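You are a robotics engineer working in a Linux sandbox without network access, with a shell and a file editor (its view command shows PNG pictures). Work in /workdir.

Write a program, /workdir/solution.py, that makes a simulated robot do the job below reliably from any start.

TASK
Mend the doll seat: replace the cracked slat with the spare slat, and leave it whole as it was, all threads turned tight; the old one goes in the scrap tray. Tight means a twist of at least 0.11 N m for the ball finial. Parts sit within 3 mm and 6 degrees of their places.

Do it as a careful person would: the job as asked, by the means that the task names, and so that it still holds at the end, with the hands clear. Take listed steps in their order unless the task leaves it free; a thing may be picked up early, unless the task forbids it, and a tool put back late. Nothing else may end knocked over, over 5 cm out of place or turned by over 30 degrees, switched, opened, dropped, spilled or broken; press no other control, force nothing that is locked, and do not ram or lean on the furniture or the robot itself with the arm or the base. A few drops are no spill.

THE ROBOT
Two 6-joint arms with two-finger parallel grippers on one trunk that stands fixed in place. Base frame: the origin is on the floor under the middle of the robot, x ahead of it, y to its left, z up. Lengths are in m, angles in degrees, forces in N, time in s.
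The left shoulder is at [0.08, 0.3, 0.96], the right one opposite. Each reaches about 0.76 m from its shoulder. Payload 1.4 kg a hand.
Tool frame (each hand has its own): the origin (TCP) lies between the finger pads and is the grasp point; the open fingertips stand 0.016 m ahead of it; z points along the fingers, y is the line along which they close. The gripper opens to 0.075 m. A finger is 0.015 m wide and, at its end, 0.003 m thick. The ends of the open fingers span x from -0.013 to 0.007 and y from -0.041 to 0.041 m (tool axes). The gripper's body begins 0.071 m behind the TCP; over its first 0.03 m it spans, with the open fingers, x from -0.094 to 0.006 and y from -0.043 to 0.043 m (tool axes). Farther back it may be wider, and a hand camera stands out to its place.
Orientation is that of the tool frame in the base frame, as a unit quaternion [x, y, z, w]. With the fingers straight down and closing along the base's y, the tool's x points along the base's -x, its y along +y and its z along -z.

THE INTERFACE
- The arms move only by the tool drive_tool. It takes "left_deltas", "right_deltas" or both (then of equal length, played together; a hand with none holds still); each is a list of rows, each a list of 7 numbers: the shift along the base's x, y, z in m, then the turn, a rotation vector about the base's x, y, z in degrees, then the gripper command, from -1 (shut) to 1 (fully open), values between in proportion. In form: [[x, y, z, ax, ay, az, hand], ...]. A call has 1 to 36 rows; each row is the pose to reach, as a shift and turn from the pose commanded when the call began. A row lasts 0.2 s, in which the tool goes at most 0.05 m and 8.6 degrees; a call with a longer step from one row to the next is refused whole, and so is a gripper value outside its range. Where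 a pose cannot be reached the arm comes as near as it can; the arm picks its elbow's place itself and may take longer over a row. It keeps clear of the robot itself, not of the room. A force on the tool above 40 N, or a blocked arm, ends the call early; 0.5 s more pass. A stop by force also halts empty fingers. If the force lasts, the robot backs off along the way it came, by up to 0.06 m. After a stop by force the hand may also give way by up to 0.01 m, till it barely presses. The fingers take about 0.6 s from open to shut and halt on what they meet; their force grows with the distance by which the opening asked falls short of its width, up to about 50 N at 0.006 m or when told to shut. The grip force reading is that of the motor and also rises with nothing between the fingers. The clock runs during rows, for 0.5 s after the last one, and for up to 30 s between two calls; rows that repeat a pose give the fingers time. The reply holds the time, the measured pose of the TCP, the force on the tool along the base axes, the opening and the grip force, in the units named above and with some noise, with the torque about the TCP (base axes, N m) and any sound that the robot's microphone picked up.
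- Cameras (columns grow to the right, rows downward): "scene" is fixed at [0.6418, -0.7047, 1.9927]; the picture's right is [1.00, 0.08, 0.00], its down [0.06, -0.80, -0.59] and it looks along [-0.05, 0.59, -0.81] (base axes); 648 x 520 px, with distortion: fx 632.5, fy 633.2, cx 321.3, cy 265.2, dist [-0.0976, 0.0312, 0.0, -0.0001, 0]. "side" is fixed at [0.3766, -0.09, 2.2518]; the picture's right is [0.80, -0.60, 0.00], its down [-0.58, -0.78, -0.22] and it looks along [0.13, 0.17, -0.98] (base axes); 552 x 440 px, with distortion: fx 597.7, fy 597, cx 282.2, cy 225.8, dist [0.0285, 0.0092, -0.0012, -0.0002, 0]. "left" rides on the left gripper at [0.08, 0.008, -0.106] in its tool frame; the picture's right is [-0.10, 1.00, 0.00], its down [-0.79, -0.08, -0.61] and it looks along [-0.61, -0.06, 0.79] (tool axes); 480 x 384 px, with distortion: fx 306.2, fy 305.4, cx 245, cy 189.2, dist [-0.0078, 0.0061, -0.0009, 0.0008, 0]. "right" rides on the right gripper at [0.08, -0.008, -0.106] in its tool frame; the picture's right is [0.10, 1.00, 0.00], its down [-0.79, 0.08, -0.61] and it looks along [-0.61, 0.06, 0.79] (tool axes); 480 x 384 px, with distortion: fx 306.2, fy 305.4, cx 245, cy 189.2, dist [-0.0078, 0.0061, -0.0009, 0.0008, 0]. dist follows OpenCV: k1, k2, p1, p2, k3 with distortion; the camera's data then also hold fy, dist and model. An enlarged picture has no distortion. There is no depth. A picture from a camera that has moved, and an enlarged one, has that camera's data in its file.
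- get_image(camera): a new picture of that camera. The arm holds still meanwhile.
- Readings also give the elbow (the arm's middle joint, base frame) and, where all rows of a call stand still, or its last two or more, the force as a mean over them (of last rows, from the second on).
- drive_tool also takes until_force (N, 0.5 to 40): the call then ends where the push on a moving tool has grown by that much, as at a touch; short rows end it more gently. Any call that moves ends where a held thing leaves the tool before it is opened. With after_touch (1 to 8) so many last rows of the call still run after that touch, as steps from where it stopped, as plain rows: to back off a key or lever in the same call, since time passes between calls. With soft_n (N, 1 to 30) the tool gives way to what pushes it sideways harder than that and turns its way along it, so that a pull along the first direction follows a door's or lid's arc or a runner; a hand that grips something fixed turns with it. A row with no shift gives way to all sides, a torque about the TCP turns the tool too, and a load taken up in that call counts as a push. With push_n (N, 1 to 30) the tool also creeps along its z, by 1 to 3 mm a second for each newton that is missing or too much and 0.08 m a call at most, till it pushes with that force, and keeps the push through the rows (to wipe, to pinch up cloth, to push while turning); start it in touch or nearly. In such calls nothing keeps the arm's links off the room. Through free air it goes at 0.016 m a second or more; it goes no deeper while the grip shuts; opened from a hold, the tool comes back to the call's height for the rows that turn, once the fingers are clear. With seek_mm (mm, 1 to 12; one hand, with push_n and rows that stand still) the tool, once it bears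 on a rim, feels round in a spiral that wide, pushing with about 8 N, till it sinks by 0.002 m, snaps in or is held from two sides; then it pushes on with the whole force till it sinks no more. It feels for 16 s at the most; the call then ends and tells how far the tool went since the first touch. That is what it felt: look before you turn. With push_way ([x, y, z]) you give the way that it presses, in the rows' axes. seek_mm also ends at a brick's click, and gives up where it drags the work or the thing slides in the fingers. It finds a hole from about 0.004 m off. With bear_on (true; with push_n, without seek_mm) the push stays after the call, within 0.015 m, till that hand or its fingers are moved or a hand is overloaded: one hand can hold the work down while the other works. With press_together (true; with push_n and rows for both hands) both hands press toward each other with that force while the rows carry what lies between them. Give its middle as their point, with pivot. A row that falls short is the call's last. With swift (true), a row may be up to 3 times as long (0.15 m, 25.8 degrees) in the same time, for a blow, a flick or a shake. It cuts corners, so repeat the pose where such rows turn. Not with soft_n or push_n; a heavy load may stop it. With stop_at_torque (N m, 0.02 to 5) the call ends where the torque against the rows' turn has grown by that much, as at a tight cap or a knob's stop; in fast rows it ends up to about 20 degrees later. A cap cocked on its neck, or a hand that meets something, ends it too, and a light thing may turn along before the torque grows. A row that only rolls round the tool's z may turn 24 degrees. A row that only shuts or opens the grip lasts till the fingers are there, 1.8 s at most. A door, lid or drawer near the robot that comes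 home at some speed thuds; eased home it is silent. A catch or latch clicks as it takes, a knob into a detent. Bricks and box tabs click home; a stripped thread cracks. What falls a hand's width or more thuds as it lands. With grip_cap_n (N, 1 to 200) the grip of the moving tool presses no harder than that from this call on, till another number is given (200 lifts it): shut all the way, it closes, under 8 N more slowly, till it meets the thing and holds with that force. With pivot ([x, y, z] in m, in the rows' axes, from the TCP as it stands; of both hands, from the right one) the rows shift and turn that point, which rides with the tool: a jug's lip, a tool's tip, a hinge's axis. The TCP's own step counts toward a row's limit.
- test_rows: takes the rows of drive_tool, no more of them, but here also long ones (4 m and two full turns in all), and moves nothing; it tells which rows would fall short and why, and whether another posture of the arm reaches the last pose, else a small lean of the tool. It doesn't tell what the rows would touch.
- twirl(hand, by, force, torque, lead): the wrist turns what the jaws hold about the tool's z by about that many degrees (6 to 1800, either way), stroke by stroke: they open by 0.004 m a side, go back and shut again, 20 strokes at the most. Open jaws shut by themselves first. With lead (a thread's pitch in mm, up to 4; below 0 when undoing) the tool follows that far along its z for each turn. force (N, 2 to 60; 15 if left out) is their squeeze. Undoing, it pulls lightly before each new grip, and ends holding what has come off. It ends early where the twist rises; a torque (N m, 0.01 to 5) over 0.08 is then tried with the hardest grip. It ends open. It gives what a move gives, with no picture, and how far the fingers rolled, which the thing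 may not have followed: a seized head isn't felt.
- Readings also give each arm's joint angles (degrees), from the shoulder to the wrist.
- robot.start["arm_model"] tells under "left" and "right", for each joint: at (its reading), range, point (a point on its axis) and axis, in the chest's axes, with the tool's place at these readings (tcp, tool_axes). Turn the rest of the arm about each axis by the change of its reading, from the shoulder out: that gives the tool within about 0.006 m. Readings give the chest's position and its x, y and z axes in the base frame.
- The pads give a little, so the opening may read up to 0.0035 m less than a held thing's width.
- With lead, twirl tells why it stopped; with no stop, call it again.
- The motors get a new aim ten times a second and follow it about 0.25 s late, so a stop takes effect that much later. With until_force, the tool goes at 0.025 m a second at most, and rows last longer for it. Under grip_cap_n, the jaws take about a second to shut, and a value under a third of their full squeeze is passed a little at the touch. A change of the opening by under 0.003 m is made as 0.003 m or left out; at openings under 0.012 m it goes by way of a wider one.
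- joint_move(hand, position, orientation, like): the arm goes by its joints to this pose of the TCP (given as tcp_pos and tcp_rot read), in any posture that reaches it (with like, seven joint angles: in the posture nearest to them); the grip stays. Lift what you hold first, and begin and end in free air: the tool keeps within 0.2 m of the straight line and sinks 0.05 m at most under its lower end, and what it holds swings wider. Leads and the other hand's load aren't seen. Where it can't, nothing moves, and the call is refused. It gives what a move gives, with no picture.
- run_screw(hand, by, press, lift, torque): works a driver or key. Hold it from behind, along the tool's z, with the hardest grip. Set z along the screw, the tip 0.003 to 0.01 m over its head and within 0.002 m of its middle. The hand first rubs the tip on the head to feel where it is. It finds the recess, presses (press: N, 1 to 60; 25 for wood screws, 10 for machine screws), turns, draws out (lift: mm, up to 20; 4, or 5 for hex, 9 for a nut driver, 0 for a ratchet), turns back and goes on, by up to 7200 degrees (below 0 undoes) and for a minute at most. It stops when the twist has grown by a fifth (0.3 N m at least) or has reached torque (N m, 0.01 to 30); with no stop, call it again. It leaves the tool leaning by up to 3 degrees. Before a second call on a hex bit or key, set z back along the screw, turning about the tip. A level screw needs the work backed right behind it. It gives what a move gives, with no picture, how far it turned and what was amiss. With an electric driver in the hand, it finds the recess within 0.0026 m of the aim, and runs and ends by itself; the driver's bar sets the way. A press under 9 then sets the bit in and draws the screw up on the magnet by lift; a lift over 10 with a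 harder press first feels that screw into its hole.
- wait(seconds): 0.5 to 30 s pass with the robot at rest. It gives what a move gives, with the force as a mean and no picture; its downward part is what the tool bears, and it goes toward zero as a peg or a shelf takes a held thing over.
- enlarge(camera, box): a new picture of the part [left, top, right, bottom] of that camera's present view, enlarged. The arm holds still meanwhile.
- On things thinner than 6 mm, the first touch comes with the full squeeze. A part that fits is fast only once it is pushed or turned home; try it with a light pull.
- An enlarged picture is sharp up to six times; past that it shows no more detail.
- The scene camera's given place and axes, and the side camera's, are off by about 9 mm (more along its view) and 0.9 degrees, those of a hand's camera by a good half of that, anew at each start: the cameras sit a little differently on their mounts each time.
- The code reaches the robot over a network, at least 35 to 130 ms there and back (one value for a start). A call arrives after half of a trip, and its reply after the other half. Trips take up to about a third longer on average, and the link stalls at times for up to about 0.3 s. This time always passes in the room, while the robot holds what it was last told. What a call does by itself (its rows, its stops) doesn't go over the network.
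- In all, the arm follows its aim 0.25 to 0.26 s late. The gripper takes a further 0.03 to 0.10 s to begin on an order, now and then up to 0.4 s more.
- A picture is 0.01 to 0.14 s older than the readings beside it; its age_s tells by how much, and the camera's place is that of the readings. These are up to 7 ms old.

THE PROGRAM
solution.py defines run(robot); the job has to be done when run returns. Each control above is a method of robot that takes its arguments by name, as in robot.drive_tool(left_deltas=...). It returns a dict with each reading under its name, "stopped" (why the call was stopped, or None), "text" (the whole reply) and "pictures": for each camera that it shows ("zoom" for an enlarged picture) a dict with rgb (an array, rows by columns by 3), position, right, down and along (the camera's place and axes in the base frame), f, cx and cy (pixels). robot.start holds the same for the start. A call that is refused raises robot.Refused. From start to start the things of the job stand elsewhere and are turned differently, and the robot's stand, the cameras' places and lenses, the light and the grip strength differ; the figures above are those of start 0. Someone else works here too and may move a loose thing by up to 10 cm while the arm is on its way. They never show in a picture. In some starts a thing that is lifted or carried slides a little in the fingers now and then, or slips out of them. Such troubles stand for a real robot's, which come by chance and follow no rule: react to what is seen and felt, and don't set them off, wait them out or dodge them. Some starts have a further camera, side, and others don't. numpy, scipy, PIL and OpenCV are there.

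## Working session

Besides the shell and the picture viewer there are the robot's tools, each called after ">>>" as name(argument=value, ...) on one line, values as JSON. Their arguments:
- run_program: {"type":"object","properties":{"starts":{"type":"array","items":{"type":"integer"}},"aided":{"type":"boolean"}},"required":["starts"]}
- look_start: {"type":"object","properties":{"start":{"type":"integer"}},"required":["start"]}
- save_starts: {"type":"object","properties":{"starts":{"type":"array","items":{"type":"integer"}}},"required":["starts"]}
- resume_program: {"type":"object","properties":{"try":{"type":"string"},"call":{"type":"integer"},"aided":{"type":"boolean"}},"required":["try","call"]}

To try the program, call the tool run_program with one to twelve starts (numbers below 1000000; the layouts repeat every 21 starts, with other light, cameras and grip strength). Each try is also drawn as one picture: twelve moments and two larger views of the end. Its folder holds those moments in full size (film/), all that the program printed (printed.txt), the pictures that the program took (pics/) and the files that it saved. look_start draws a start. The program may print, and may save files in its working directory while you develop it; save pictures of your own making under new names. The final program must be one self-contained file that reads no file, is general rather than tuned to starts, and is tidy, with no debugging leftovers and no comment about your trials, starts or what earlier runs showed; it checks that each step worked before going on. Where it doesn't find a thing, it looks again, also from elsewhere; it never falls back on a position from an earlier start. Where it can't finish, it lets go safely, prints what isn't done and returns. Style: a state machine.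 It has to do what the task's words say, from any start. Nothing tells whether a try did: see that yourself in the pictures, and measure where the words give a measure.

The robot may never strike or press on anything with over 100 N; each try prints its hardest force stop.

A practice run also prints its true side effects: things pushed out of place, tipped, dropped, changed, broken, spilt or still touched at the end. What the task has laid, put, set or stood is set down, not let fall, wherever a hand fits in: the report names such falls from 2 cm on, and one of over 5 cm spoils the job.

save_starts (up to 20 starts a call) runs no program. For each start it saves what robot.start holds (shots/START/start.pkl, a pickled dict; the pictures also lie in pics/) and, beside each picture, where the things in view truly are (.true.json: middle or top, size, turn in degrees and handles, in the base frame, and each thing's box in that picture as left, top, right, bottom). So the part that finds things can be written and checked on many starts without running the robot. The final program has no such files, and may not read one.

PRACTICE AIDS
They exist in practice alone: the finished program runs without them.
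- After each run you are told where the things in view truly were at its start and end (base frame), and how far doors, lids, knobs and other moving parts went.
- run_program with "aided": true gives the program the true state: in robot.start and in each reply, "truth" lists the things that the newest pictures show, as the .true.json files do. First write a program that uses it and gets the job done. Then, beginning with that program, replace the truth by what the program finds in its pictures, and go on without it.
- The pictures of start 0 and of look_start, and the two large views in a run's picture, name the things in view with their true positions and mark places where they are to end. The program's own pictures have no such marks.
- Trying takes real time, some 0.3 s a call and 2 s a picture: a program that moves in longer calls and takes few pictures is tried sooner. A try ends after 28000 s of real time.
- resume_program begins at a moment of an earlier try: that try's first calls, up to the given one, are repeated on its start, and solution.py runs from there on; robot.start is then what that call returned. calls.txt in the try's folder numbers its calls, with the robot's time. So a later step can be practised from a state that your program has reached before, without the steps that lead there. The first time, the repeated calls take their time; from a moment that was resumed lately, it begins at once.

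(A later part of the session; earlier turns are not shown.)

```bash
cd /workdir/dev; cat p3_vision.py
```

```text
# ---------------------------------------------------------------- pictures and pose fitting

class Body:
    """A frame, with or without a shape, whose pose in its parent is known up to sigma."""

    def __init__(self, local, shape=(), parent=None, sigma=None):
        self.shape = shape
        self.place(local, parent, sigma)

    def place(self, local, parent=None, sigma=None):
        self.local, self.expected, self.parent, self.sigma = local, local, parent, sigma

    @property
    def world(self):
        return self.local if self.parent is None else self.parent.world @ self.local

    def lineage(self):
        return [self] + (self.parent.lineage() if self.parent else [])


def ramp(values, low, high):
    return np.clip((values - low) / (high - low), 0, 1)


def chroma(rgb):
    logs = np.log(rgb + 8)
    return np.stack([logs[..., 1] - logs[..., 0], logs[..., 1] - logs[..., 2]], -1)


class View:
    """One picture without its distortion, its material maps and the camera that took it."""

    def __init__(self, picture, camera, neutral=None, screens=()):
        self.camera, self.screens = camera, list(screens)
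        self.focal = np.array([picture["f"], picture.get("fy", picture["f"])])
        self.middle = np.array([picture["cx"], picture["cy"]]) - 0.5
        self.rgb = np.asarray(picture["rgb"], np.float32)
        self.size = np.array(self.rgb.shape[1::-1])
        if "dist" in picture:
            matrix = np.diag([*self.focal, 1.0])
            matrix[:2, 2] = self.middle
            maps = cv2.initUndistortRectifyMap(matrix, np.array(picture["dist"], float), None, matrix,
                                               tuple(self.size), cv2.CV_32FC1)
            self.rgb = cv2.remap(self.rgb, *maps, cv2.INTER_CUBIC, borderMode=cv2.BORDER_REPLICATE).clip(0, 255)
        smooth = cv2.GaussianBlur(self.rgb, (0, 0), 0.9)
        colour = chroma(smooth)
        self.neutral = self.table_colour(smooth, colour) if neutral is None else neutral
        a, b = np.moveaxis(colour - self.neutral, -1, 0)
        lit = ramp(smooth[..., 1], 14, 26)
        self.maps = {GREEN: ramp(a - 0.1 * b, 0.02, 0.08) * ramp(b, 0.0, 0.1) * lit,
                     WOOD: ramp(b - 0.6 * a, 0.13, 0.27) * ramp(a - 0.1 * b, 0.03, -0.03)
                     * ramp(a + 0.35 * b, -0.3, -0.2) * lit,
                     RED: ramp(a + 0.35 * b, -0.2, -0.35) * lit}
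        plain = 1 - np.maximum.reduce(list(self.maps.values()))
        self.maps[IVORY] = plain * ramp(smooth[..., 1], 50, 80)
        self.maps[STEEL] = plain

    @staticmethod
    def table_colour(rgb, colour):
        """The commonest chroma among the fairly bright, greyish pixels."""
        grey = (rgb.max(2) < 245) & (rgb[..., 1] > 0.6 * np.percentile(rgb[..., 1], 70))
        grey &= (np.abs(colour[..., 0] + 0.07) < 0.13) & (np.abs(colour[..., 1] - 0.08) < 0.16)
        if grey.sum() < 100:
            return np.array([-0.07, 0.08])
        samples = colour[grey][::5]
        mode = np.median(samples, 0)
        for _ in range(5):
            weights = np.exp(-((samples - mode) ** 2).sum(1) / (2 * 0.025 ** 2)) + 1e-9
            mode = weights @ samples / weights.sum()
        return mode

    def project(self, points):
        local = carry(inverse(self.camera.world), points)
        return local[..., :2] / np.maximum(local[..., 2:], 1e-3) * self.focal + self.middle

    def rays(self, pixels):
        local = np.c_[(np.atleast_2d(pixels) - self.middle) / self.focal, np.ones(len(np.atleast_2d(pixels)))]
        return local / np.linalg.norm(local, axis=1, keepdims=True) @ self.camera.world[:3, :3].T

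    def contains(self, pixels, border=0):
        return ((pixels >= border) & (pixels <= self.size - 1 - border)).all(-1)

    def cast(self, bodies, pixels):
        """Distance, material and normal of what these pixels should show."""
        rays = self.rays(pixels)
        reach, material, normal = np.full(len(rays), np.inf), np.zeros(len(rays), int), np.zeros((len(rays), 3))
        for body in list(bodies) + self.screens:
            frame = body.world
            origin, local = carry(inverse(frame), self.camera.world[:3, 3]), rays @ frame[:3, :3]
            for solid in body.shape:
                distance, face = solid.hit(origin, local)
                nearer = distance < reach
                reach[nearer], material[nearer] = distance[nearer], solid.material
                normal[nearer] = face[nearer] @ frame[:3, :3].T
        return reach, material, normal


def read_image(image, pixels):
    return cv2.remap(image, pixels.astype(np.float32), None, cv2.INTER_LINEAR, borderMode=cv2.BORDER_REPLICATE)


class Outline:
    """Points on those edges of one body that a view should show, and where it does show them."""

    SPACING = 5.0
    STEP = 0.5

    def __init__(self, view, body, bodies, creases):
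        self.view, self.body = view, body
        frame, eye = body.world, view.camera.world[:3, 3]
        edges = np.concatenate([solid.edges for solid in body.shape])
        sight = carry(inverse(frame), eye) - edges[:, 0]
        facing = np.einsum("ij,ikj->ik", sight, edges[:, 2:]) > 0
        sharp = np.einsum("ij,ij->i", edges[:, 2], edges[:, 3]) < 0.6
        depth = carry(inverse(view.camera.world) @ frame, edges[:, :2])[..., 2]
        edges = edges[((facing.sum(1) == 1) | (facing.all(1) & sharp)) & (depth.min(1) > 0.02)]
        ends = view.project(carry(frame, edges[:, :2]))
        lengths = np.linalg.norm(ends[:, 1] - ends[:, 0], axis=1) + 1e-9
        walked = np.cumsum(lengths)
        marks = np.arange(self.SPACING / 2, lengths.sum(), self.SPACING)
        index = np.searchsorted(walked, marks)
        part = 1 - (walked[index] - marks) / lengths[index]
        points = edges[index, 0] + part[:, None] * (edges[index, 1] - edges[index, 0])
        pixels = view.project(carry(frame, points))
        keep = view.contains(pixels, 4)
        index, points, pixels = index[keep], points[keep], pixels[keep]
        self.count = 0
        if not len(points):
            return
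        along = (ends[index, 1] - ends[index, 0]) / lengths[index, None]
        across = along[:, ::-1] * [-1, 1]
        sides = np.concatenate([pixels + k * across for k in (-0.2, 0.2, -2.0, 2.0, -4.0, 4.0)])
        reach, material, normal = view.cast(bodies, sides)
        reach, material, normal = reach.reshape(6, -1), material.reshape(6, -1), normal.reshape(6, -1, 3)
        distance = np.linalg.norm(carry(frame, points) - eye, axis=1)
        keep = (np.abs(reach[:2].min(0) - distance) < 1.5 * MM + 2 * distance / view.focal[0])
        keep &= (material != HAND).all(0) & (material[2] == material[0]) & (material[3] == material[1])
        border = material[0] != material[1]
        bend = np.einsum("ij,ij->i", normal[2], normal[3]) < 0.8
        even = np.einsum("kij,kij->ki", normal[:2], normal[2:4]).min(0) > 0.9
        keep &= border | (creases & bend & even)
        self.points, self.pixels, self.across = points[keep], pixels[keep], across[keep]
        self.materials, self.border, self.count = material[:2, keep], border[keep], int(keep.sum())

    def search(self, reach):
        """Score every place within reach pixels across each edge point."""
        view, pad = self.view, int(2 / self.STEP)
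        places = np.arange(-np.ceil(reach) - 2, np.ceil(reach) + 2 + self.STEP / 2, self.STEP)
        line = self.pixels[:, None] + places[:, None] * self.across[:, None]
        along = (self.across[:, ::-1] * [-1, 1])[:, None]

        def profile(image):
            return sum(read_image(image, line + k * along) for k in (-1.6, 0, 1.6)) / 3

        rgb = profile(view.rgb)
        change = (rgb[:, pad + 1:1 - pad] - rgb[:, pad - 1:-1 - pad]) + 0.5 * (
            rgb[:, pad + 2:2 - pad] - rgb[:, pad - 2:-2 - pad])
        level = (rgb[:, :-2 * pad] + rgb[:, 2 * pad:]).mean(2) / 2 + 15
        grey = change.mean(2, keepdims=True)
        contrast = np.sqrt(grey[..., 0] ** 2 + 2 * ((change - grey) ** 2).mean(2))
        left, right = contrast[:, :-2], contrast[:, 2:]
        centre = contrast[:, 1:-1]
        peak = (centre >= left) & (centre > right)
        nudge = np.where(peak, (left - right) / (2 * np.minimum(left + right - 2 * centre, -1e-6)), 0)
        self.places = places[pad + 1:-pad - 1] + nudge * self.STEP
        strength = centre / level[:, 1:-1]
        fit = np.ones_like(strength)
        maps = {material: profile(view.maps[material]) for material in set(self.materials.ravel()) - {UNKNOWN}}
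        for side, part in enumerate((slice(1, -2 * pad - 1), slice(2 * pad + 1, -1))):
            mine, other = self.materials[side], self.materials[1 - side]
            for material, shown in maps.items():
                fit[mine == material] *= 0.04 + 0.96 * shown[mine == material][:, part]
                if material in (GREEN, WOOD, RED):
                    rows = (mine == UNKNOWN) & (other == material)
                    fit[rows] *= 1 - 0.96 * shown[rows][:, part]
        self.scores = peak * fit * strength ** 2 / (strength ** 2 + 0.1 ** 2) * view.contains(line[:, pad + 1:-pad - 1], 1)

    def pull(self, blur):
        """How far each point is from the edge it most likely belongs to, and how sure that is."""
        now = ((self.view.project(carry(self.body.world, self.points)) - self.pixels) * self.across).sum(1)
        misses = self.places - now[:, None]
        weights = self.scores * np.exp(-0.5 * (misses / blur) ** 2)
        total = weights.sum(1)
        return (weights * misses).sum(1) / (total + 1e-9), total / (total + 0.15)

    def slopes(self, free):
        """Change of each point's place across its edge with each free pose."""
        camera = self.view.camera.world
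        world = carry(self.body.world, self.points)
        local = carry(inverse(camera), world)
        scaled = self.across * self.view.focal / local[:, 2:]
        push = np.c_[scaled, -(scaled * local[:, :2]).sum(1) / local[:, 2]] @ camera[:3, :3].T
        result = np.zeros((self.count, 6 * len(free)))
        for sign, chain in ((1, self.body.lineage()), (-1, self.view.camera.lineage())):
            for body in chain:
                if body in free:
                    frame, at = body.world, 6 * free.index(body)
                    result[:, at:at + 3] += sign * push @ frame[:3, :3]
                    result[:, at + 3:at + 6] += sign * np.cross(world - frame[:3, 3], push) @ frame[:3, :3]
        return result


class Fit:
    """Moves every body and camera that has a sigma until the modelled edges lie on the pictured ones."""

    def __init__(self, views, bodies, blur=8.0):
        self.views, self.bodies = views, bodies
        chains = [b for start in list(bodies) + [v.camera for v in views] for b in start.lineage()]
        self.free = [b for b in dict.fromkeys(chains) if b.sigma is not None]
        while blur > 1.0:
            self.round(blur)
            blur *= 0.55
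        self.round(0.8)

    def round(self, blur):
        outlines = [Outline(view, body, self.bodies, blur < 1.7) for view in self.views for body in self.bodies]
        self.outlines = [outline for outline in outlines if outline.count]
        for outline in self.outlines:
            outline.search(2.5 * blur + 1)
        for share in (1.0, 0.85, 0.7, 0.7):
            self.step(blur * share)

    def step(self, blur):
        trust = np.concatenate([body.sigma ** -2.0 for body in self.free])
        drift = np.concatenate([gap(np.eye(4), inverse(body.expected) @ body.local) for body in self.free])
        matrix, vector = np.diag(trust), -trust * drift
        for outline in self.outlines:
            miss, sure = outline.pull(blur)
            slopes = outline.slopes(self.free)
            weights = sure * np.where(outline.border, 1.0, 0.5) / (0.5 + blur) ** 2
            matrix += slopes.T @ (slopes * weights[:, None])
            vector += slopes.T @ (weights * miss)
        self.covariance = np.linalg.inv(matrix)
        for body, change in zip(self.free, (self.covariance @ vector).reshape(-1, 6)):
            body.local = body.local @ moved(np.eye(4), change)

    def support(self, body, view=None):
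        """Share of the body's expected border points that lie on an edge, and their number."""
        found = [outline.pull(1.0)[1][outline.border] > 0.5 for outline in self.outlines
                 if outline.body is body and view in (None, outline.view)]
        found = np.concatenate(found) if found else np.zeros(0)
        return found.sum() / max(len(found), 1), int(found.sum())
```

```bash
cd /workdir/dev; cat p4_arm.py
```

```text
# ---------------------------------------------------------------- the arms

JOINTS = [0, 1, 3, 4, 5, 6]
STIFFNESS = np.array([80.0, 80.0, 80.0, 10.0, 10.0, 10.0])
FULL_OPENING = 0.075
FINGERTIP = np.array([0.0062, 0.0015, 0.0155])


class Trouble(Exception):
    """A step did not work out."""


class Chain:
    """An arm's kinematics, from the model that the robot gives."""

    def __init__(self, start, side):
        model, chest = start["arm_model"][side], np.array(start["chest position"])
        self.zero = np.radians(model["at"])[JOINTS]
        self.limits = np.radians(model["range"])[JOINTS]
        self.points = np.array(model["point"])[JOINTS] + chest
        axes = np.array(model["axis"])[JOINTS]
        self.axes = axes / np.linalg.norm(axes, axis=1, keepdims=True)
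        self.tip = pose(np.array(model["tcp"]) + chest,
                        Rotation.from_matrix(np.array(model["tool_axes"]).T).as_matrix())

    def forward(self, angles):
        """The tool's pose and its Jacobian."""
        frame, axes, points = np.eye(4), [], []
        for axis, point, angle in zip(self.axes, self.points, angles - self.zero):
            axes.append(frame[:3, :3] @ axis)
            points.append(carry(frame, point))
            spin = rotation(axis * angle)
            frame = frame @ pose(point - spin @ point, spin)
        frame = frame @ self.tip
        return frame, np.vstack([np.cross(axes, frame[:3, 3] - np.array(points)).T, np.transpose(axes)])

    def solve(self, goal, seed=None):
        """Joint angles for a tool pose, or None."""
        if seed is None:
            seed = self.zero.copy()
            out = goal[:3, 3] - self.points[0]
            swing = np.arctan2(out[1], out[0])
            seed[0] = swing * self.axes[0, 2]
            seed[5] = wrap(heading(goal) + 180 - swing / DEG) * DEG * np.sign(self.axes[5, 2])
        angles = seed.copy()
        for _ in range(30):
            frame, jacobian = self.forward(angles)
            miss = gap(frame, goal)
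            if np.linalg.norm(miss) < 1e-6:
                return angles
            step = np.linalg.solve(jacobian.T @ jacobian + 1e-6 * np.eye(6), jacobian.T @ miss)
            angles = angles + step * min(1, 0.4 / np.abs(step).max())
        return None

    def room(self, angles):
        """Degrees left to the nearest joint limit."""
        if angles is None:
            return -90.0
        return np.minimum(angles - self.limits[:, 0], self.limits[:, 1] - angles).min() / DEG


class Link:
    """The robot and its latest readings."""

    def __init__(self, robot):
        self.robot, self.readings = robot, robot.start

    def call(self, name, **arguments):
        reply = getattr(self.robot, name)(**arguments)
        if "left_tcp_pos" in reply:
            self.readings = reply
        return reply

    def picture(self, camera, box=None):
        if box is None:
            return self.robot.get_image(camera=camera)["pictures"][camera]
        return self.robot.enlarge(camera=camera, box=[int(round(v)) for v in box])["pictures"]["zoom"]


class Arm:
    """Moves one hand by its true pose: allows for the joints' friction and for what its camera saw of their error."""

    def __init__(self, link, side):
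        self.link, self.side = link, side
        self.chain = Chain(link.robot.start, side)
        self.error = np.zeros(6)
        self.lag = np.array([[0.5, 1.15, 0.85, 1.15, 1.0, 0.85], [-0.5, -1.7, -1.2, -1.1, -1.0, -0.85]]) * DEG
        self.aim = self.motors()
        self.grip = 1.0
        picture = link.robot.start["pictures"][side]
        self.mount = inverse(self.chain.forward(self.aim)[0]) @ camera_pose(picture)
        self.neutral = None

    def reading(self, name):
        return self.link.readings[f"{self.side}_{name}"]

    @property
    def opening(self):
        return self.reading("opening")

    def motors(self):
        """The motors' angles, refined by the finer reading of the tool's pose."""
        angles = np.radians(self.reading("joint angles"))[JOINTS]
        frame, jacobian = self.chain.forward(angles)
        read = pose(self.reading("tcp_pos"), Rotation.from_quat(self.reading("tcp_rot")).as_matrix())
        trust = np.repeat([1 / 1e-4, 1 / 6e-4], 3)
        system = np.vstack([jacobian * trust[:, None], np.eye(6) / 5e-4])
        return angles + np.linalg.lstsq(system, np.r_[gap(frame, read) * trust, np.zeros(6)], rcond=None)[0]

    @property
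    def tool(self):
        return self.chain.forward(self.motors() + self.error)[0]

    def believe(self, tool):
        """Take this as the tool's true pose now."""
        motors = self.motors()
        angles = self.chain.solve(tool, motors + self.error)
        if angles is not None:
            self.error = angles - motors

    def angles_for(self, tool, seed=None):
        angles = self.chain.solve(tool, None if seed is None else seed + self.error)
        return None if angles is None else angles - self.error

    def room(self, tool):
        return self.chain.room(self.angles_for(tool))

    def send(self, aims, **options):
        """Play a list of motor aims, split into rows and calls that the robot accepts."""
        aims = [np.clip(aim, self.chain.limits[:, 0] + 0.2 * DEG, self.chain.limits[:, 1] - 0.2 * DEG) for aim in aims]
        rows, last = [], self.aim
        for aim in aims:
            step = gap(self.chain.forward(last)[0], self.chain.forward(aim)[0])
            count = int(max(np.linalg.norm(step[:3]) / 0.04, np.linalg.norm(step[3:]) / (7.8 * DEG))) + 1
            rows += [last + (aim - last) * (i + 1) / count for i in range(count)]
            last = aim
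        while rows:
            batch, rows = rows[:36], rows[36:]
            begin = self.chain.forward(self.aim)[0]
            steps = [gap(begin, self.chain.forward(aim)[0]) for aim in batch]
            deltas = [[*map(float, step[:3]), *map(float, step[3:] / DEG), float(self.grip)] for step in steps]
            reply = self.link.call("drive_tool", **{f"{self.side}_deltas": deltas}, **options)
            self.aim = batch[-1]
            stopped = reply["stopped"] or next((reply[key] for key in reply if "out of reach" in key), None)
            if stopped:
                self.anchor()
                return stopped
        return None

    def anchor(self):
        """After a call that ended early, make the commanded pose a known one again."""
        self.aim = self.motors()
        frame = self.chain.forward(self.aim)[0]
        try:
            self.link.call("joint_move", hand=self.side, position=frame[:3, 3].tolist(),
                           orientation=Rotation.from_matrix(frame[:3, :3]).as_quat().tolist(),
                           like=list(self.reading("joint angles")))
        except self.link.robot.Refused:
            pass

    def follow(self, path, rest=1, learn=True, push=None, **options):
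        """Take the motors through these angles, each aimed ahead by its friction."""
        last, ahead = self.motors(), self.aim - self.motors()
        way, run, aims = np.zeros(6), np.zeros(6), []
        mark = last.copy()
        for index, angles in enumerate(path):
            coming = path[min(index + 2, len(path) - 1)] - mark
            now = np.where(np.abs(coming) > 0.12 * DEG, np.sign(coming), way)
            run = np.where(now == way, run, 0) + np.abs(angles - last)
            way = now
            mark = np.where(way * (angles - mark) > 0, angles, mark)
            ahead = np.where(way > 0, self.lag[0], np.where(way < 0, self.lag[1], ahead))
            if not aims and np.abs(last + ahead - self.aim).max() > 0.5 * DEG:
                aims.append(0.2 * self.aim + 0.8 * (last + ahead))
            aims.append(np.where(way == 0, self.aim, angles + ahead))
            last = angles
        if push is not None:
            aims = [aim + self.chain.forward(aim)[1][:3].T @ push / STIFFNESS for aim in aims]
        stopped = self.send(aims + aims[-1:] * rest, **options)
        if learn and push is None and not stopped:
            seen = self.aim - self.motors()
            for row, sign in enumerate((1, -1)):
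                usable = (way == sign) & (run > 0.6 * DEG) & (np.abs(seen - self.lag[row]) < 1.5 * DEG)
                self.lag[row, usable] += 0.35 * (seen - self.lag[row])[usable]
        return stopped

    def plan(self, goals, speed, turn_speed=35.0):
        """Motor angles, one set for each row, along straight lines through these tool poses."""
        angles, frame, path = self.motors(), self.tool, []
        for goal in goals:
            step = gap(frame, goal)
            seconds = max(np.linalg.norm(step[:3]) / speed, np.linalg.norm(step[3:]) / DEG / turn_speed)
            count = max(1, int(np.ceil(seconds / 0.2)))
            parts = list(np.arange(1, count + 1) / count)
            if count > 2 and goal is goals[-1]:
                parts.insert(-1, 1 - 0.3 / count)
            for part in parts:
                angles = self.angles_for(moved(frame, step * part), angles)
                if self.chain.room(angles) < -1.0:
                    raise Trouble(f"the {self.side} arm cannot reach {moved(frame, step * part)[:3, 3].round(3)}")
                path.append(angles)
            frame = goal
        return path

    def move(self, *goals, speed=0.1, **options):
        stopped = self.follow(self.plan(goals, speed), **options)
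        if stopped:
            raise Trouble(f"the {self.side} arm was stopped: {stopped}")

    def set_opening(self, width, **options):
        self.grip = float(np.clip(2 * width / FULL_OPENING - 1, -1, 1))
        self.send([self.aim] * 2, **options)

    def close(self, force):
        self.grip = -1.0
        self.send([self.aim] * 3, grip_cap_n=float(force))
        return self.opening

    def view(self, box=None, tool=None):
        """A picture from the hand's camera, hung on a body that stands for the tool."""
        picture = self.link.picture(self.side, box)
        if tool is None:
            tool = Body(self.tool, sigma=spread(4, 4, 4, 2, 2, 2))
        screens = [Body(shift(y=s * self.opening / 2), FINGERS[s], tool) for s in (-1, 1)]
        screens.append(Body(np.eye(4), PALM, tool))
        return View(picture, Body(self.mount, parent=tool), None if box is None else self.neutral, screens)

    def calibrate(self):
        """Find where the camera sits on the hand from the two open fingertips; tells whether both were clear."""
        view = self.view()
        tool, rays = view.camera.parent.world, []
        half = self.opening / 2 + FINGERTIP[1]
        for side in (-1, 1):
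            tip = find_tip(view, view.project(carry(tool, [FINGERTIP[0], side * half, FINGERTIP[2]])))
            if tip is None:
                return False
            rays.append(view.rays(tip)[0] @ tool[:3, :3])
        reach = np.linalg.lstsq(np.c_[-rays[0], rays[1]], [0, 2 * half, 0], rcond=None)[0]
        place = FINGERTIP * [1, 0, 1] - (reach[0] * rays[0] + reach[1] * rays[1]) / 2
        if np.linalg.norm(place - self.mount[:3, 3]) > 0.02:
            return False
        self.mount[:3, 3], self.neutral = place, view.neutral
        return True


def camera_pose(picture):
    axes = np.c_[picture["right"], picture["down"], picture["along"]]
    return pose(picture["position"], Rotation.from_matrix(axes).as_matrix())


def find_tip(view, near, reach=36):
    """The top of the dark finger that enters a window of the picture from below."""
    u, v = np.round(near).astype(int) - reach
    window = cv2.resize(view.rgb[v:v + 2 * reach, u:u + 2 * reach].max(2), None, fx=4, fy=4,
                        interpolation=cv2.INTER_CUBIC)
    dark, bright = np.percentile(window[-20:], 8), np.median(window[:60])
    labels = cv2.connectedComponents((window < (dark + bright) / 2).astype(np.uint8))[1]
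    counts = np.bincount(labels[-1])[1:]
    if bright < 1.5 * dark or not counts.any():
        return None
    rows, columns = np.nonzero(labels == counts.argmax() + 1)
    top = rows.min()
    if top < 8:
        return None
    return np.array([(columns[rows < top + 5].mean() + 0.5) / 4 - 0.5 + u, top / 4 - 0.5 + v])
```

```bash
cd /workdir/dev; cat x1.py xdev.py dbg.py base.py vt.py mk.sh mont.py
```

```text
def az(P,y0=.3): return np.degrees(np.arctan2(P[1]-y0,P[0]-.06))
class Job:
    def __init__(s,robot):
        s.link=link=Link(robot);s.L=L=Arm(link,'left');s.R=Arm(link,'right')
        T={t['name']:t for t in robot.start['truth']};t=T['top rail']
        s.ch=ch=Body(on_table(*t['centre'][:2],t['yaw']),FRAME)
        s.sl=[Body(shift(z=0.064+0.034*i),SLAT,ch) for i in range(3)];s.rail=Body(shift(z=0.166),RAIL,ch)
        s.fin=[Body(shift(k*0.072,0,0.180),FINIAL,ch) for k in(-1,1)]
        t=T['slat stand'];s.st=Body(on_table(*t['centre'][:2],t['yaw']),STAND);s.spare=Body(shift(0,-.03,.009),SLAT,s.st)
        s.B=[ch,*s.sl,s.rail,*s.fin,s.st,s.spare];s.tool=Body(np.eye(4));s.home=ch.world
        L.move(shift(0.33,0.3,0.97)@fingers_down(0),shift(0.38,0.45,0.85)@fingers_down(30));print(L.calibrate(),L.mount[:3,3]*1e3)
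        L.move(shift(0.33,0.3,0.97)@fingers_down(0))
    def look(s,name=None,blur=8,free=(),box=None,quiet=False):
        a=s.L
        for b in s.B: b.place(b.local,b.parent,None)
        s.ch.place(s.ch.world,None,spread(5,5,.1,.1,.1,3));s.st.place(s.st.world,None,spread(3,3,.1,.1,.1,2))
        for b,sg in free: b.place(b.local,b.parent,sg)
        s.tool.place(a.tool,None,spread(3,3,3,1.5,1.5,1.5))
        v=a.view(box,s.tool);f=Fit([v],s.B,blur);a.believe(s.tool.world)
        if not quiet: print('look err',(a.error/DEG).round(2),'chair',(s.ch.world[:2,3]*1e3).round(1),round(heading(s.ch.world),1),np.round(f.support(s.ch),2),[mmdeg(gap(np.eye(4),b.local)) for b,_ in free])
        if name: cv2.imwrite(name+'.png',draw(f,v,1))
        return f
    def box(s,P,zoom):
        v=View(dict(rgb=np.zeros((8,8,3)),f=306,cx=245,cy=189),Body(s.L.tool@s.L.mount),np.zeros(2));u=v.project(P);h=np.array([240,192])/zoom
        u=np.clip(u,h,[480,384]-h);return [*(u-h),*(u+h)]
    def ball(s,i): return carry(s.fin[i].world,[0,0,.019])
    def G(s,i,yaw,dz=0,at=None):
        P=s.ball(i) if at is None else at
        return shift(*(P+[0,0,dz]))@fingers_down(s.a0+yaw,s.pitch)@shift(0.001,0,-.008)
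    def setup(s,i):
        s.a0=az(s.ball(i));best=None
        for s.pitch in(0,10,20,30,35):
            w=0
            while w<85 and min(s.L.room(s.G(i,k*(w+5),.014)) for k in(-1,0,1))>3: w+=5
            if best is None or w>best[0]+5: best=(w,s.pitch)
        s.w,s.pitch=best;print('stroke',best)
    def unscrew(s,i):
        L=s.L;s.setup(i);w=s.w;G=lambda y,dz=0:s.G(i,y,dz);f=s.fin[i]
        L.set_opening(.04);L.move(G(-w,.03));s.look(blur=14);L.move(G(-w),speed=.05)
        for k in range(30):
            s.look(free=[(f,spread(.2,.2,2,1,1,.1))],blur=6)
            if np.linalg.norm(gap(L.tool,G(-w))[:3])>.0025: L.move(G(-w,.006),G(-w,0),speed=.03)
            L.close(25 if k else 35)
            if k==0:
                push=s.ch.world[:3,:3]@[1.5*(1-2*i),-1.3,-12];L.move(G(-w+1),push=push,rest=2);L.move(G(-w+50),push=push)
            L.move(G(0,.0002),G(w,.0004),learn=False)
            if f.local[2,3]>.1835:
                z=f.local[2,3];L.move(G(w,.004),speed=.02,learn=False);keepl=f.local
                s.look(f'p{i}_{k}',free=[(f,spread(1,1,4,2,2,.1))],blur=8);tr(s.link,'finial','frame')
                if f.local[2,3]>z+.002: break
                f.local=keepl;L.move(G(w,.0004),speed=.02,learn=False)
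            L.set_opening(.036);L.move(G(0),G(-w))
        f.place(inverse(L.tool)@f.world,s.tool);s.tool.place(L.tool)
        L.move(shift(z=.009)@L.tool,speed=.02)
import pickle
np.set_printoptions(precision=2,suppress=True,linewidth=200)
def rep(tag,a):
    T=a.tool;r=a.link.readings
    print(tag,'t',r['time_s'],a.side,(T[:3,3]*1e3).round(1),'F',a.reading('force'),'M',a.reading('moment'),'op',a.opening,a.reading('grasp_force'))
def mmdeg(e): return np.r_[e[:3]*1e3,e[3:]/DEG].round(2)
def truth(link,*names,cam='scene'):
    r=link.robot.get_image(camera=cam)
    for t in r['truth']:
        if t['name'] in names: print('      truth',t['name'],t['centre'],t['yaw'],t['tilt'])
def keep(name,arm,box=None):
    p=arm.link.picture(arm.side,box)
    pickle.dump(dict(pic=dict(p),tool=arm.tool,mount=arm.mount,opening=arm.opening,neutral=arm.neutral,read={k:v for k,v in arm.link.readings.items() if k not in('pictures','text')}),open(name+'.pkl','wb'))
    cv2.imwrite(name+'.png',p['rgb'][...,::-1])
def szoom(link,name,P,half=54,cam='scene'):
    p=link.robot.get_image(camera=cam)['pictures'][cam] if 'scene' not in link.robot.start['pictures'] else link.robot.start['pictures'][cam]
    L=carry(inverse(camera_pose(p)),P);u,v=L[:2]/L[2]*p['f']+[p['cx'],p['cy']];h,w=p['rgb'].shape[:2];hv=half*h/w
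    u=np.clip(u,half,w-half);v=np.clip(v,hv,h-hv);z=link.picture(cam,[u-half,v-hv,u+half,v+hv])
    pickle.dump(dict(pic=dict(z)),open(name+'.pkl','wb'));cv2.imwrite(name+'.png',z['rgb'][...,::-1])
KL=[]
def klog(a):
    q=a.motors();J=a.chain.forward(q)[1];KL.append((a.aim-q,J.T@np.r_[a.reading('force'),a.reading('moment')]))
def kfit():
    d,t=np.array(KL).transpose(1,0,2)
    for j in range(6): p=np.polyfit(d[:,j],t[:,j],1);print('K',j,p,np.std(np.polyval(p,d[:,j])-t[:,j]),np.std(t[:,j]))
import io,base64,time
def _names(): return {id(v):k for k,v in globals().items() if isinstance(v,type) and v.__module__==Body.__module__ or k in('FRAME','RAIL','SLAT','FINIAL','STAND','TRAY')}
PROF={}
class Counter:
    def __init__(s,r,n=0): s.r=r;s.n=n;s.start=r.start;s.Refused=r.Refused
    def __getattr__(s,k):
        def f(**a):
            s.n+=1;t=time.time();r=getattr(s.r,k)(**a);e=PROF.setdefault(k,[0,0]);e[0]+=1;e[1]+=round(time.time()-t,1);return r
        return f
def checkpoint(job,tag=''):
    N=_names();rb=job.link.robot
    class P(pickle.Pickler):
        def persistent_id(s,o): return 'robot' if o is rb else N.get(id(o))
    job.link.readings={k:v for k,v in job.link.readings.items() if k!='pictures'}
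    with open(f'cp_{rb.n}.pkl','wb') as f: P(f).dump(job)
    print(f'## cp {rb.n} {tag} t={job.link.readings["time_s"]}')
def restore(robot):
    rb=Counter(robot,CP_N)
    class U(pickle.Unpickler):
        def persistent_load(s,k): return rb if k=='robot' else globals()[k]
    return U(io.BytesIO(base64.b64decode(CP))).load()
def tr(link,*names,cam='left'):
    r=link.robot.get_image(camera=cam).get('truth',[])
    print('      truth',[(t['name'][:7],t['centre'],t['yaw'],t['tilt']) for t in r if any(n in t['name'] for n in names) and 'centre' in t])
def draw(fit,view,scale=2,maps=False):
    im=view.rgb
    if maps: im=np.dstack([view.maps[RED]+view.maps[WOOD],view.maps[GREEN]+view.maps[WOOD]*.6,view.maps[IVORY]*.6])*255
    im=cv2.resize(im.clip(0,255).astype(np.uint8)[...,::-1],None,fx=scale,fy=scale,interpolation=cv2.INTER_CUBIC)
    for o in (fit.outlines if fit else []):
        if o.view is not view: continue
        P=(view.project(carry(o.body.world,o.points))+.5)*scale-.5;m,s=o.pull(1.0)
        for p,k,b in zip(P,s,o.border):
            cv2.circle(im,tuple((p*8).round().astype(int)),8,((0,255,0) if b else (255,255,0)) if k>.5 else (0,0,255),-1,cv2.LINE_AA,3)
    if view.screens:
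        g=np.stack(np.meshgrid(np.arange(0,view.size[0],3),np.arange(0,view.size[1],3)),-1)
        m=(view.cast([],g.reshape(-1,2))[1]==HAND).reshape(g.shape[:2]).astype(np.uint8)
        for c in cv2.findContours(m,cv2.RETR_LIST,cv2.CHAIN_APPROX_NONE)[0]: cv2.polylines(im,[(c*3*scale).astype(np.int32)],True,(255,0,255),1)
    return im
from vt import *
from ortho import things,get
exec(open('/workdir/dev/p4_arm.py').read())
def start(s): return pickle.load(open(f'/workdir/shots/{s}/start.pkl','rb'))
import pickle,glob,time,sys
for f in ['p1_geom','p2_shapes','dims','p3_vision','dbg']: exec(open(f'/workdir/dev/{f}.py').read())
from mont import mont
np.set_printoptions(precision=3,suppress=True,linewidth=200)
def mount(h):
    s=1 if h=='left' else -1
    z=np.array([-0.609,-0.0597*s,0.791]);x=np.array([-0.0977*s,0.9952,0]);z/=np.linalg.norm(z);x-=z*(x@z);x/=np.linalg.norm(x)
    return pose((0.0797,0.0079*s,-0.106),np.c_[x,np.cross(z,x),z])
def toolpose(d,h): return pose(d[h+'_tcp_pos'],Rotation.from_quat(d[h+'_tcp_rot']).as_matrix())
def handview(f,h,mnt=None,tool=None,neutral=None):
    Dd=pickle.load(open(f,'rb'));d=Dd['read']
    tool=tool or Body(toolpose(d,h),sigma=spread(8,8,8,3,3,3))
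    cam=Body(mount(h) if mnt is None else mnt,parent=tool)
    scr=[Body(shift(y=s*d[h+'_opening']/2),FINGERS[s],tool) for s in(-1,1)]+[Body(np.eye(4),PALM,tool)]
    return View(Dd['pic'],cam,neutral,scr),Dd
def fixedview(p,neutral=None):
    return View(p,Body(pose(p['position'],Rotation.from_matrix(np.c_[p['right'],p['down'],p['along']]).as_matrix()),sigma=spread(6,6,9,.6,.6,.6)),neutral)
def tipcal(v,opening,h):
    g=v.rgb.mean(2);w=opening/2+0.0015;tool=v.camera.parent.world;R=[]
    for s in(-1,1):
        u,vv=v.project(carry(tool,[0.0062,s*w,0.0155])).round().astype(int);r=32
        win=cv2.resize(g[vv-r:vv+r,u-r:u+r],None,fx=4,fy=4,interpolation=cv2.INTER_CUBIC)
        lo=np.percentile(win[-20:],8);hi=np.median(win[:60]);m=(win<(lo+hi)/2).astype(np.uint8);n,lab=cv2.connectedComponents(m)
        b=np.bincount(lab[-1],minlength=n);b[0]=0;ys,xs=np.nonzero(lab==b.argmax());t=ys.min()
        R.append(v.rays([(xs[ys<t+5].mean()+.5)/4-.5+u-r,t/4-.5+vv-r])[0]@tool[:3,:3])
    t=np.linalg.lstsq(np.c_[-R[0],R[1]],[0,2*w,0],rcond=None)[0]
    M=mount(h);M[:3,3]=np.array([0.0062,0,0.0155])-(t[0]*R[0]+t[1]*R[1])/2;return M
def chair(S,T,sig=None,parts=5):
    c=Body(T,S['frame'],sigma=sig)
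    B=[c]+[Body(shift(z=0.064+0.034*i),S['slat'],c) for i in range(min(parts,3))]
    if parts>3:B+=[Body(shift(z=0.166),S['rail'],c)]
    if parts>4:B+=[Body(shift(s*0.072,0,0.180),S['fin'],c) for s in(-1,1)]
    return B
#!/bin/bash
# ./mk.sh files... ; CP=run:call embeds a checkpoint
cd /workdir/dev; cat p1_geom.py p2_shapes.py dims.py p3_vision.py p4_arm.py dbg.py xdev.py "$@" > ../solution.py
if [ -n "$CP" ]; then r=${CP%:*}; n=${CP#*:}; echo "CP_N=$n;CP='$(base64 -w0 ../runs/${r}_start*/cp_$n.pkl)'" >> ../solution.py; else echo "CP=None" >> ../solution.py; fi
python3 -m py_compile ../solution.py
import sys,cv2,numpy as np
def mont(files,out,cols=3,scale=1.0,label=True):
    ims=[]
    for f in files:
        im=cv2.imread(f) if isinstance(f,str) else f
        if scale!=1: im=cv2.resize(im,None,fx=scale,fy=scale,interpolation=cv2.INTER_AREA if scale<1 else cv2.INTER_CUBIC)
        if label and isinstance(f,str): cv2.putText(im,f.split('/')[-1][:-4],(4,16),0,0.55,(0,255,255),1)
        ims.append(im)
    H=max(i.shape[0] for i in ims);W=max(i.shape[1] for i in ims)
    ims=[cv2.copyMakeBorder(i,0,H-i.shape[0],0,W-i.shape[1],0) for i in ims]
    cols=min(cols,len(ims))
    while len(ims)%cols: ims.append(np.zeros_like(ims[0]))
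    cv2.imwrite(out,np.vstack([np.hstack(ims[i:i+cols]) for i in range(0,len(ims),cols)]))
if __name__=='__main__':
    mont(sys.argv[3:],'/workdir/v/a.png',int(sys.argv[1]),float(sys.argv[2]))
```

```bash
cd /workdir/dev; cat e9.py e10.py e11.py e12.py ortho.py dimfit.py t6.py; ls ../shots/0 ../shots/0/pics; cat ../shots/0/pics/000_scene.true.json | head -c 3000
```

```text
def run(robot):
    j=Job(Counter(robot));t0=time.time()
    j.unscrew(0);j.look('up',free=[(j.fin[0],spread(1,1,1,2,2,2))]);tr(j.link,'finial','frame')
    keep('finz',j.L,j.box(carry(j.fin[0].world,[0,0,0]),5));checkpoint(j,'off');print(time.time()-t0)
def run(robot):
    j=restore(robot);t0=time.time();L=j.L;f=j.fin[0];w=j.w
    f.place(inverse(L.tool)@shift(*carry(L.tool,[-.001,0,.027])),j.tool)
    sg=spread(2,2,2,2,2,.1)
    j.look('a0',free=[(f,sg)])
    for k in range(2):
        j.look(f'a{k+1}',free=[(f,sg)],box=j.box(f.world[:3,3],3),blur=10)
        print('fin in chair',mmdeg(gap(np.eye(4),inverse(j.ch.world)@f.world)));tr(j.link,'finial','frame')
        if k==0:
            stud=carry(j.ch.world,[-.072,0,.193]);L.move(shift(*(stud-f.world[:3,3]))@L.tool,speed=.02);j.look()
    stud=carry(j.ch.world,[-.072,0,.184]);L.move(shift(*(stud-f.world[:3,3]))@L.tool,speed=.02,rest=2);rep('down',L)
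    j.look('a3',free=[(f,sg)]);print('fin in chair',mmdeg(gap(np.eye(4),inverse(j.ch.world)@f.world)));tr(j.link,'finial','frame')
    T=L.tool;c=shift(*f.world[:3,3]);push=np.array([0,0,-3.])
    L.move(*[c@turn(z=-a)@inverse(c)@T for a in(85,170)],push=push);tr(j.link,'finial','frame')
    f.place(shift(-.072,0,.1855),j.ch);G=lambda y,dz=0:j.G(0,y,dz)
    L.set_opening(.036);tr(j.link,'finial','frame');L.move(G(0),G(w))
    for k in range(14):
        j.look(f'b{k}',free=[(f,spread(.2,.2,2,1,1,.1))],blur=6);print('  off',mmdeg(gap(L.tool,G(w))))
        if f.local[2,3]<.1808: break
        L.close(20);L.move(G(0,-.0002),G(-w,-.0004),push=push);tr(j.link,'finial','frame')
        L.set_opening(.036);L.move(G(0),G(w))
    checkpoint(j,'nearly');print(time.time()-t0,PROF)
def run(robot):
    link=Link(Counter(robot));L=Arm(link,'left');rng=np.random.default_rng(len(robot.start['text']));log=[]
    for T in(shift(.36,.12,.925)@fingers_down(-10),shift(.53,.25,.93)@fingers_down(30,25)):
        L.move(shift(z=.03)@T,T);mid=L.lag.mean(0);half=(L.lag[0]-L.lag[1])/2;home=L.motors()
        L.send([home+mid]*2)
        for k in range(50):
            q=L.motors();sg=np.where(np.abs(q-home)>.7*DEG,np.sign(home-q),rng.choice([-1,1],6))
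            A=sg*rng.uniform(.9,2.4,6)*half
            L.send([q+mid+A,q+mid]);log.append(np.r_[A/DEG,(L.motors()-q)/DEG,link.readings['time_s']])
        print(mid/DEG,half/DEG)
    np.save('log.npy',log);print(PROF)
import re
def run(robot):
    link=Link(Counter(robot));L=Arm(link,'left');R=Arm(link,'right')
    def test(a,poses):
        b=a.chain.forward(a.aim)[0];rows=[[*map(float,g[:3]),*map(float,g[3:]/DEG),1.0] for g in(gap(b,p) for p in poses)]
        t=link.robot.test_rows(**{a.side+'_deltas':rows})['text'];m=re.search(r'short: row (\d+).*?\(row \d+: ([^;]*)',t);return (int(m[1])-1,m[2]) if m else(None,'')
    why={}
    for azm in(-10,20,50):
      for yaw in(-100,-70,-40,0,90):
        o=[]
        for z in(.76,.8,.84,.88,.93,.98):
            rs=np.arange(.34,.06,-.01);P=[shift(.06,.3,z)@turn(z=azm)@shift(r)@fingers_down(yaw,10) for r in rs]
            k,w=test(L,P);o.append(f'{rs[k]:.2f}{"abcdefgh"[why.setdefault(w,len(why))]}' if k is not None else ' ok  ')
        print(azm,yaw,*o)
    print(why)
    L.move(shift(.36,.2,1.0)@fingers_down(0,10));L.set_opening(.008)
    R.move(shift(.36,-.2,.95)@fingers_down(60,30),shift(.36,-.08,1.06)@fingers_down(85,62));keep('side',R)
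    pickle.dump(dict(tool=L.tool),open('L.pkl','wb'));szoom(link,'sz',carry(L.tool,[0,0,-.1]),90)
    L.move(shift(.36,.2,1.0)@fingers_down(-90,0));keep('front',R);pickle.dump(dict(tool=L.tool),open('L2.pkl','wb'))
from vt import *
import json
def things(s):
    T=[]
    for f in sorted(glob.glob(f'/workdir/shots/{s}/pics/*.true.json')):
        for t in json.load(open(f))['things']:
            if not any(t['name']==u['name'] and t.get('centre')==u.get('centre') for u in T): T.append(t)
    return T
def get(T,n): return [t for t in T if t['name']==n][0]
if __name__=='__main__':
  ims=[];k=380
  for s in range(21):
    st=pickle.load(open(f'../shots/{s}/start.pkl','rb'));T=things(s)
    v=fixedview(st['pictures']['side' if 'side' in st['pictures'] else 'scene'])
    u,w=np.meshgrid(np.arange(300),np.arange(280));P=np.stack([0.74-w/k,0.62-u/k,0*u+.72],-1)
    im=read_image(v.rgb,v.project(P)).clip(0,255).astype(np.uint8)[...,::-1].copy()
    px=lambda p:np.c_[(0.62-p[:,1])*k,(0.74-p[:,0])*k].round().astype(np.int32)
    for n in('doll seat frame','slat stand','scrap','spare slat'):
        t=get(T,n);c=t.get('centre',t.get('top'));a,b=t['size'][0]/2,t['size'][1]/2
        cv2.polylines(im,[px(carry(on_table(c[0],c[1],t['yaw']),[[a,b,0],[-a,b,0],[-a,-b,0],[a,-b,0]]))],True,(255,0,0),1)
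    t=get(T,'top rail');cv2.polylines(im,[px(carry(on_table(*t['centre'][:2],t['yaw']),[[.08,0,0],[-.08,0,0]]))],True,(0,255,0),2)
    cv2.circle(im,tuple(px(np.array([[.06,.3]]))[0]),int(.42*k),(0,255,255),1);cv2.putText(im,str(s),(4,16),0,.6,(0,0,255),2)
    ims.append(im)
    S=get(T,'slat stand');F=inverse(on_table(*S['centre'][:2],S['yaw']));tr=get(T,'scrap')
    print(s,'stand',S['centre'][:2],S['yaw'],'| in stand: rail',carry(F,t['centre'])[:2],t['yaw']-S['yaw'],'frame',carry(F,get(T,'doll seat frame')['centre'])[:2],'tray',carry(F,tr['top'])[:2],tr['yaw']-S['yaw'],'spare',carry(F,get(T,'spare slat')['centre'])[:2],'Lax',carry(F,[.06,.3,0])[:2])
  mont(ims,'/workdir/v/a.png',6)
from base import *
_init=Solid.__init__
def init(s,p,m): _init(s,p,m);s.raw=np.asarray(p,float)*MM
Solid.__init__=init
class DimFit(Fit):
    """bodies carry .kind; names: dims to free"""
    def __init__(s,views,bodies,names,blur=4,sig=1.5,seen=None):
        s.names=names;s.D0=dict(D);s.sig=sig;s.seen=seen;s.reshape(bodies);Fit.__init__(s,views,bodies,blur)
    def reshape(s,bodies):
        s.S=shapes(D)
        for b in bodies: b.shape=s.S[b.kind]
    def round(s,blur):
        for rep in range(2 if blur<2.3 else 1):
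            s.reshape(s.bodies)
            dS={n:shapes({**D,n:D[n]+.01}) for n in s.names}
            s.outlines=[]
            for v in s.views:
                bs=s.bodies if s.seen is None else s.seen[v]
                s.outlines+=[o for o in(Outline(v,b,bs,blur<2.3) for b in bs) if o.count]
            for o in s.outlines:
                o.search(2.5*blur+1);sh=o.body.shape
                E=np.concatenate([q.edges[:,:2] for q in sh]);sid=np.concatenate([[i]*len(q.edges) for i,q in enumerate(sh)])
                d=E[:,1]-E[:,0];t=np.clip(np.einsum('pej,ej->pe',o.points[:,None]-E[:,0],d)/(d*d).sum(1),0,1)
                k=np.linalg.norm(E[:,0]+t[...,None]*d-o.points[:,None],axis=2).argmin(1);t=t[np.arange(len(k)),k]
                o.dP=np.zeros((o.count,3,len(s.names)))
                off=np.cumsum([0]+[len(q.raw) for q in sh]);raw=np.concatenate([q.raw for q in sh])
                ia=np.array([[off[sid[e]]+np.linalg.norm(sh[sid[e]].raw-E[e,j],axis=1).argmin() for j in(0,1)] for e in k])
                for c,n in enumerate(s.names):
                    r2=np.concatenate([q.raw for q in dS[n][o.body.kind]])
                    if r2.shape!=raw.shape: continue
                    dr=(r2-raw)/.01;dr[np.abs(dr).max(1)>.01]=0
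                    o.dP[:,:,c]=dr[ia[:,0]]*(1-t[:,None])+dr[ia[:,1]]*t[:,None]
            for share in(1,.85,.7,.7): s.step(blur*share)
    def step(s,blur):
        n=6*len(s.free)
        trust=np.r_[np.concatenate([b.sigma**-2. for b in s.free]),[s.sig**-2.]*len(s.names)]
        drift=np.r_[np.concatenate([gap(np.eye(4),inverse(b.expected)@b.local) for b in s.free]),[D[k]-s.D0[k] for k in s.names]]
        A,g=np.diag(trust),-trust*drift
        for o in s.outlines:
            miss,sure=o.pull(blur);J=o.slopes(s.free);P=carry(o.body.world,o.points);p0=o.view.project(P)
            Jd=[((o.view.project(P+1e-2*o.dP[:,:,c]@o.body.world[:3,:3].T)-p0)*o.across).sum(1)/1e-2 for c in range(len(s.names))]
            if Jd: J=np.c_[J,np.transpose(Jd)]
            w=sure*np.where(o.border,1,.5)/(.5+blur)**2;A+=J.T@(J*w[:,None]);g+=J.T@(w*miss)
        s.covariance=np.linalg.inv(A);x=s.covariance@g
        for b,c in zip(s.free,x[:n].reshape(-1,6)): b.local=b.local@moved(np.eye(4),c)
        for k,c in zip(s.names,x[n:]): D[k]+=c
        for o in s.outlines: o.points=o.points+o.dP@x[n:]
    def report(s):
        sd=np.sqrt(np.diag(s.covariance))[6*len(s.free):]
        print(', '.join(f'{k}={D[k]:.2f}({e:.2f})' for k,e in zip(s.names,sd)))
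def K(kind,local,parent=None,sigma=None):
    b=Body(local,(),parent,sigma);b.kind=kind;return b
from dimfit import *
R='../runs/008_start8/'
M=mount('left');M[:3,3]=[.0792,.0049,-.1072]
st=K('stand',on_table(.239,.339,-47),None,spread(5,5,.01,.01,.01,3));sp=K('slat',shift(0,-.03,.009),st,spread(1,1,.01,.5,.01,.5));B=[st,sp]
S=shapes(D)
for b in B:b.shape=S[b.kind]
V=[]
for i in range(7):
    v,d=handview(R+f's{i}.pkl','left',M);f=Fit([v],B,10);print(i,f.support(st));V.append(v)
f=DimFit(V,B,'stz rlx rl0 rl1 pitch tx0 a0 a1 b0 b1'.split(),4);f.report();print(sp.local[:3,3]*1e3,[f.support(st,v) for v in V])
mont([draw(f,v,1.1) for v in V[:6]],'/workdir/v/a.png',3)
../shots/0:
pics
start.pkl

../shots/0/pics:
000_left.json
000_left.png
000_left.true.json
000_right.json
000_right.png
000_right.true.json
000_scene.json
000_scene.png
000_scene.true.json
000_side.json
000_side.png
000_side.true.json
{"time_s": 0.0, "things": [{"name": "doll seat frame", "centre": [0.509, 0.222, 0.815], "size": [0.164, 0.144, 0.189], "yaw": 30.0, "tilt": 0, "foot_top_z": [0.72, 0.909], "box": [256, 192, 343, 291]}, {"name": "spare slat", "centre": [0.203, 0.344, 0.746], "size": [0.131, 0.008, 0.034], "yaw": -63.0, "tilt": 0, "foot_top_z": [0.729, 0.763], "box": [180, 186, 198, 231]}, {"name": "back slat", "centre": [0.479, 0.273, 0.835], "size": [0.131, 0.008, 0.034], "yaw": 30.0, "tilt": 0, "foot_top_z": [0.818, 0.852], "box": [268, 201, 313, 225]}, {"name": "back slat", "centre": [0.479, 0.273, 0.869], "size": [0.131, 0.008, 0.034], "yaw": 30.0, "tilt": 0, "foot_top_z": [0.852, 0.886], "box": [268, 195, 313, 216]}, {"name": "top rail", "centre": [0.479, 0.273, 0.903], "size": [0.168, 0.022, 0.032], "yaw": 30.0, "tilt": 0, "foot_top_z": [0.886, 0.919], "box": [254, 183, 323, 214]}, {"name": "ball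 finial", "centre": [0.417, 0.237, 0.916], "size": [0.024, 0.023, 0.031], "yaw": 30.0, "tilt": 0, "foot_top_z": [0.9, 0.931], "box": [254, 194, 264, 208]}, {"name": "ball finial", "centre": [0.542, 0.309, 0.916], "size": [0.024, 0.023, 0.031], "yaw": 30.0, "tilt": 0, "foot_top_z": [0.9, 0.931], "box": [312, 175, 322, 188]}, {"name": "cracked slat", "centre": [0.479, 0.273, 0.801], "size": [0.131, 0.008, 0.034], "yaw": 30.0, "tilt": 0, "foot_top_z": [0.784, 0.818], "box": [269, 210, 313, 234]}, {"name": "scrap", "top": [0.683, -0.094, 0.724], "size": [0.194, 0.144], "yaw": -41.0}, {"name": "slat stand", "centre": [0.23, 0.358, 0.73], "size": [0.22, 0.28, 0.021], "yaw": -63.0, "tilt": 0, "foot_top_z": [0.72, 0.741], "box": [155, 175, 258, 258]}, {"name": "scrap tray", "centre": [0.683, -0.094, 0.737], "size": [0.2, 0.15, 0.035], "yaw": -41.0, "tilt": 0, "foot_top_z": [0.72, 0.755], "box": [311, 327, 422, 434]}]}
```

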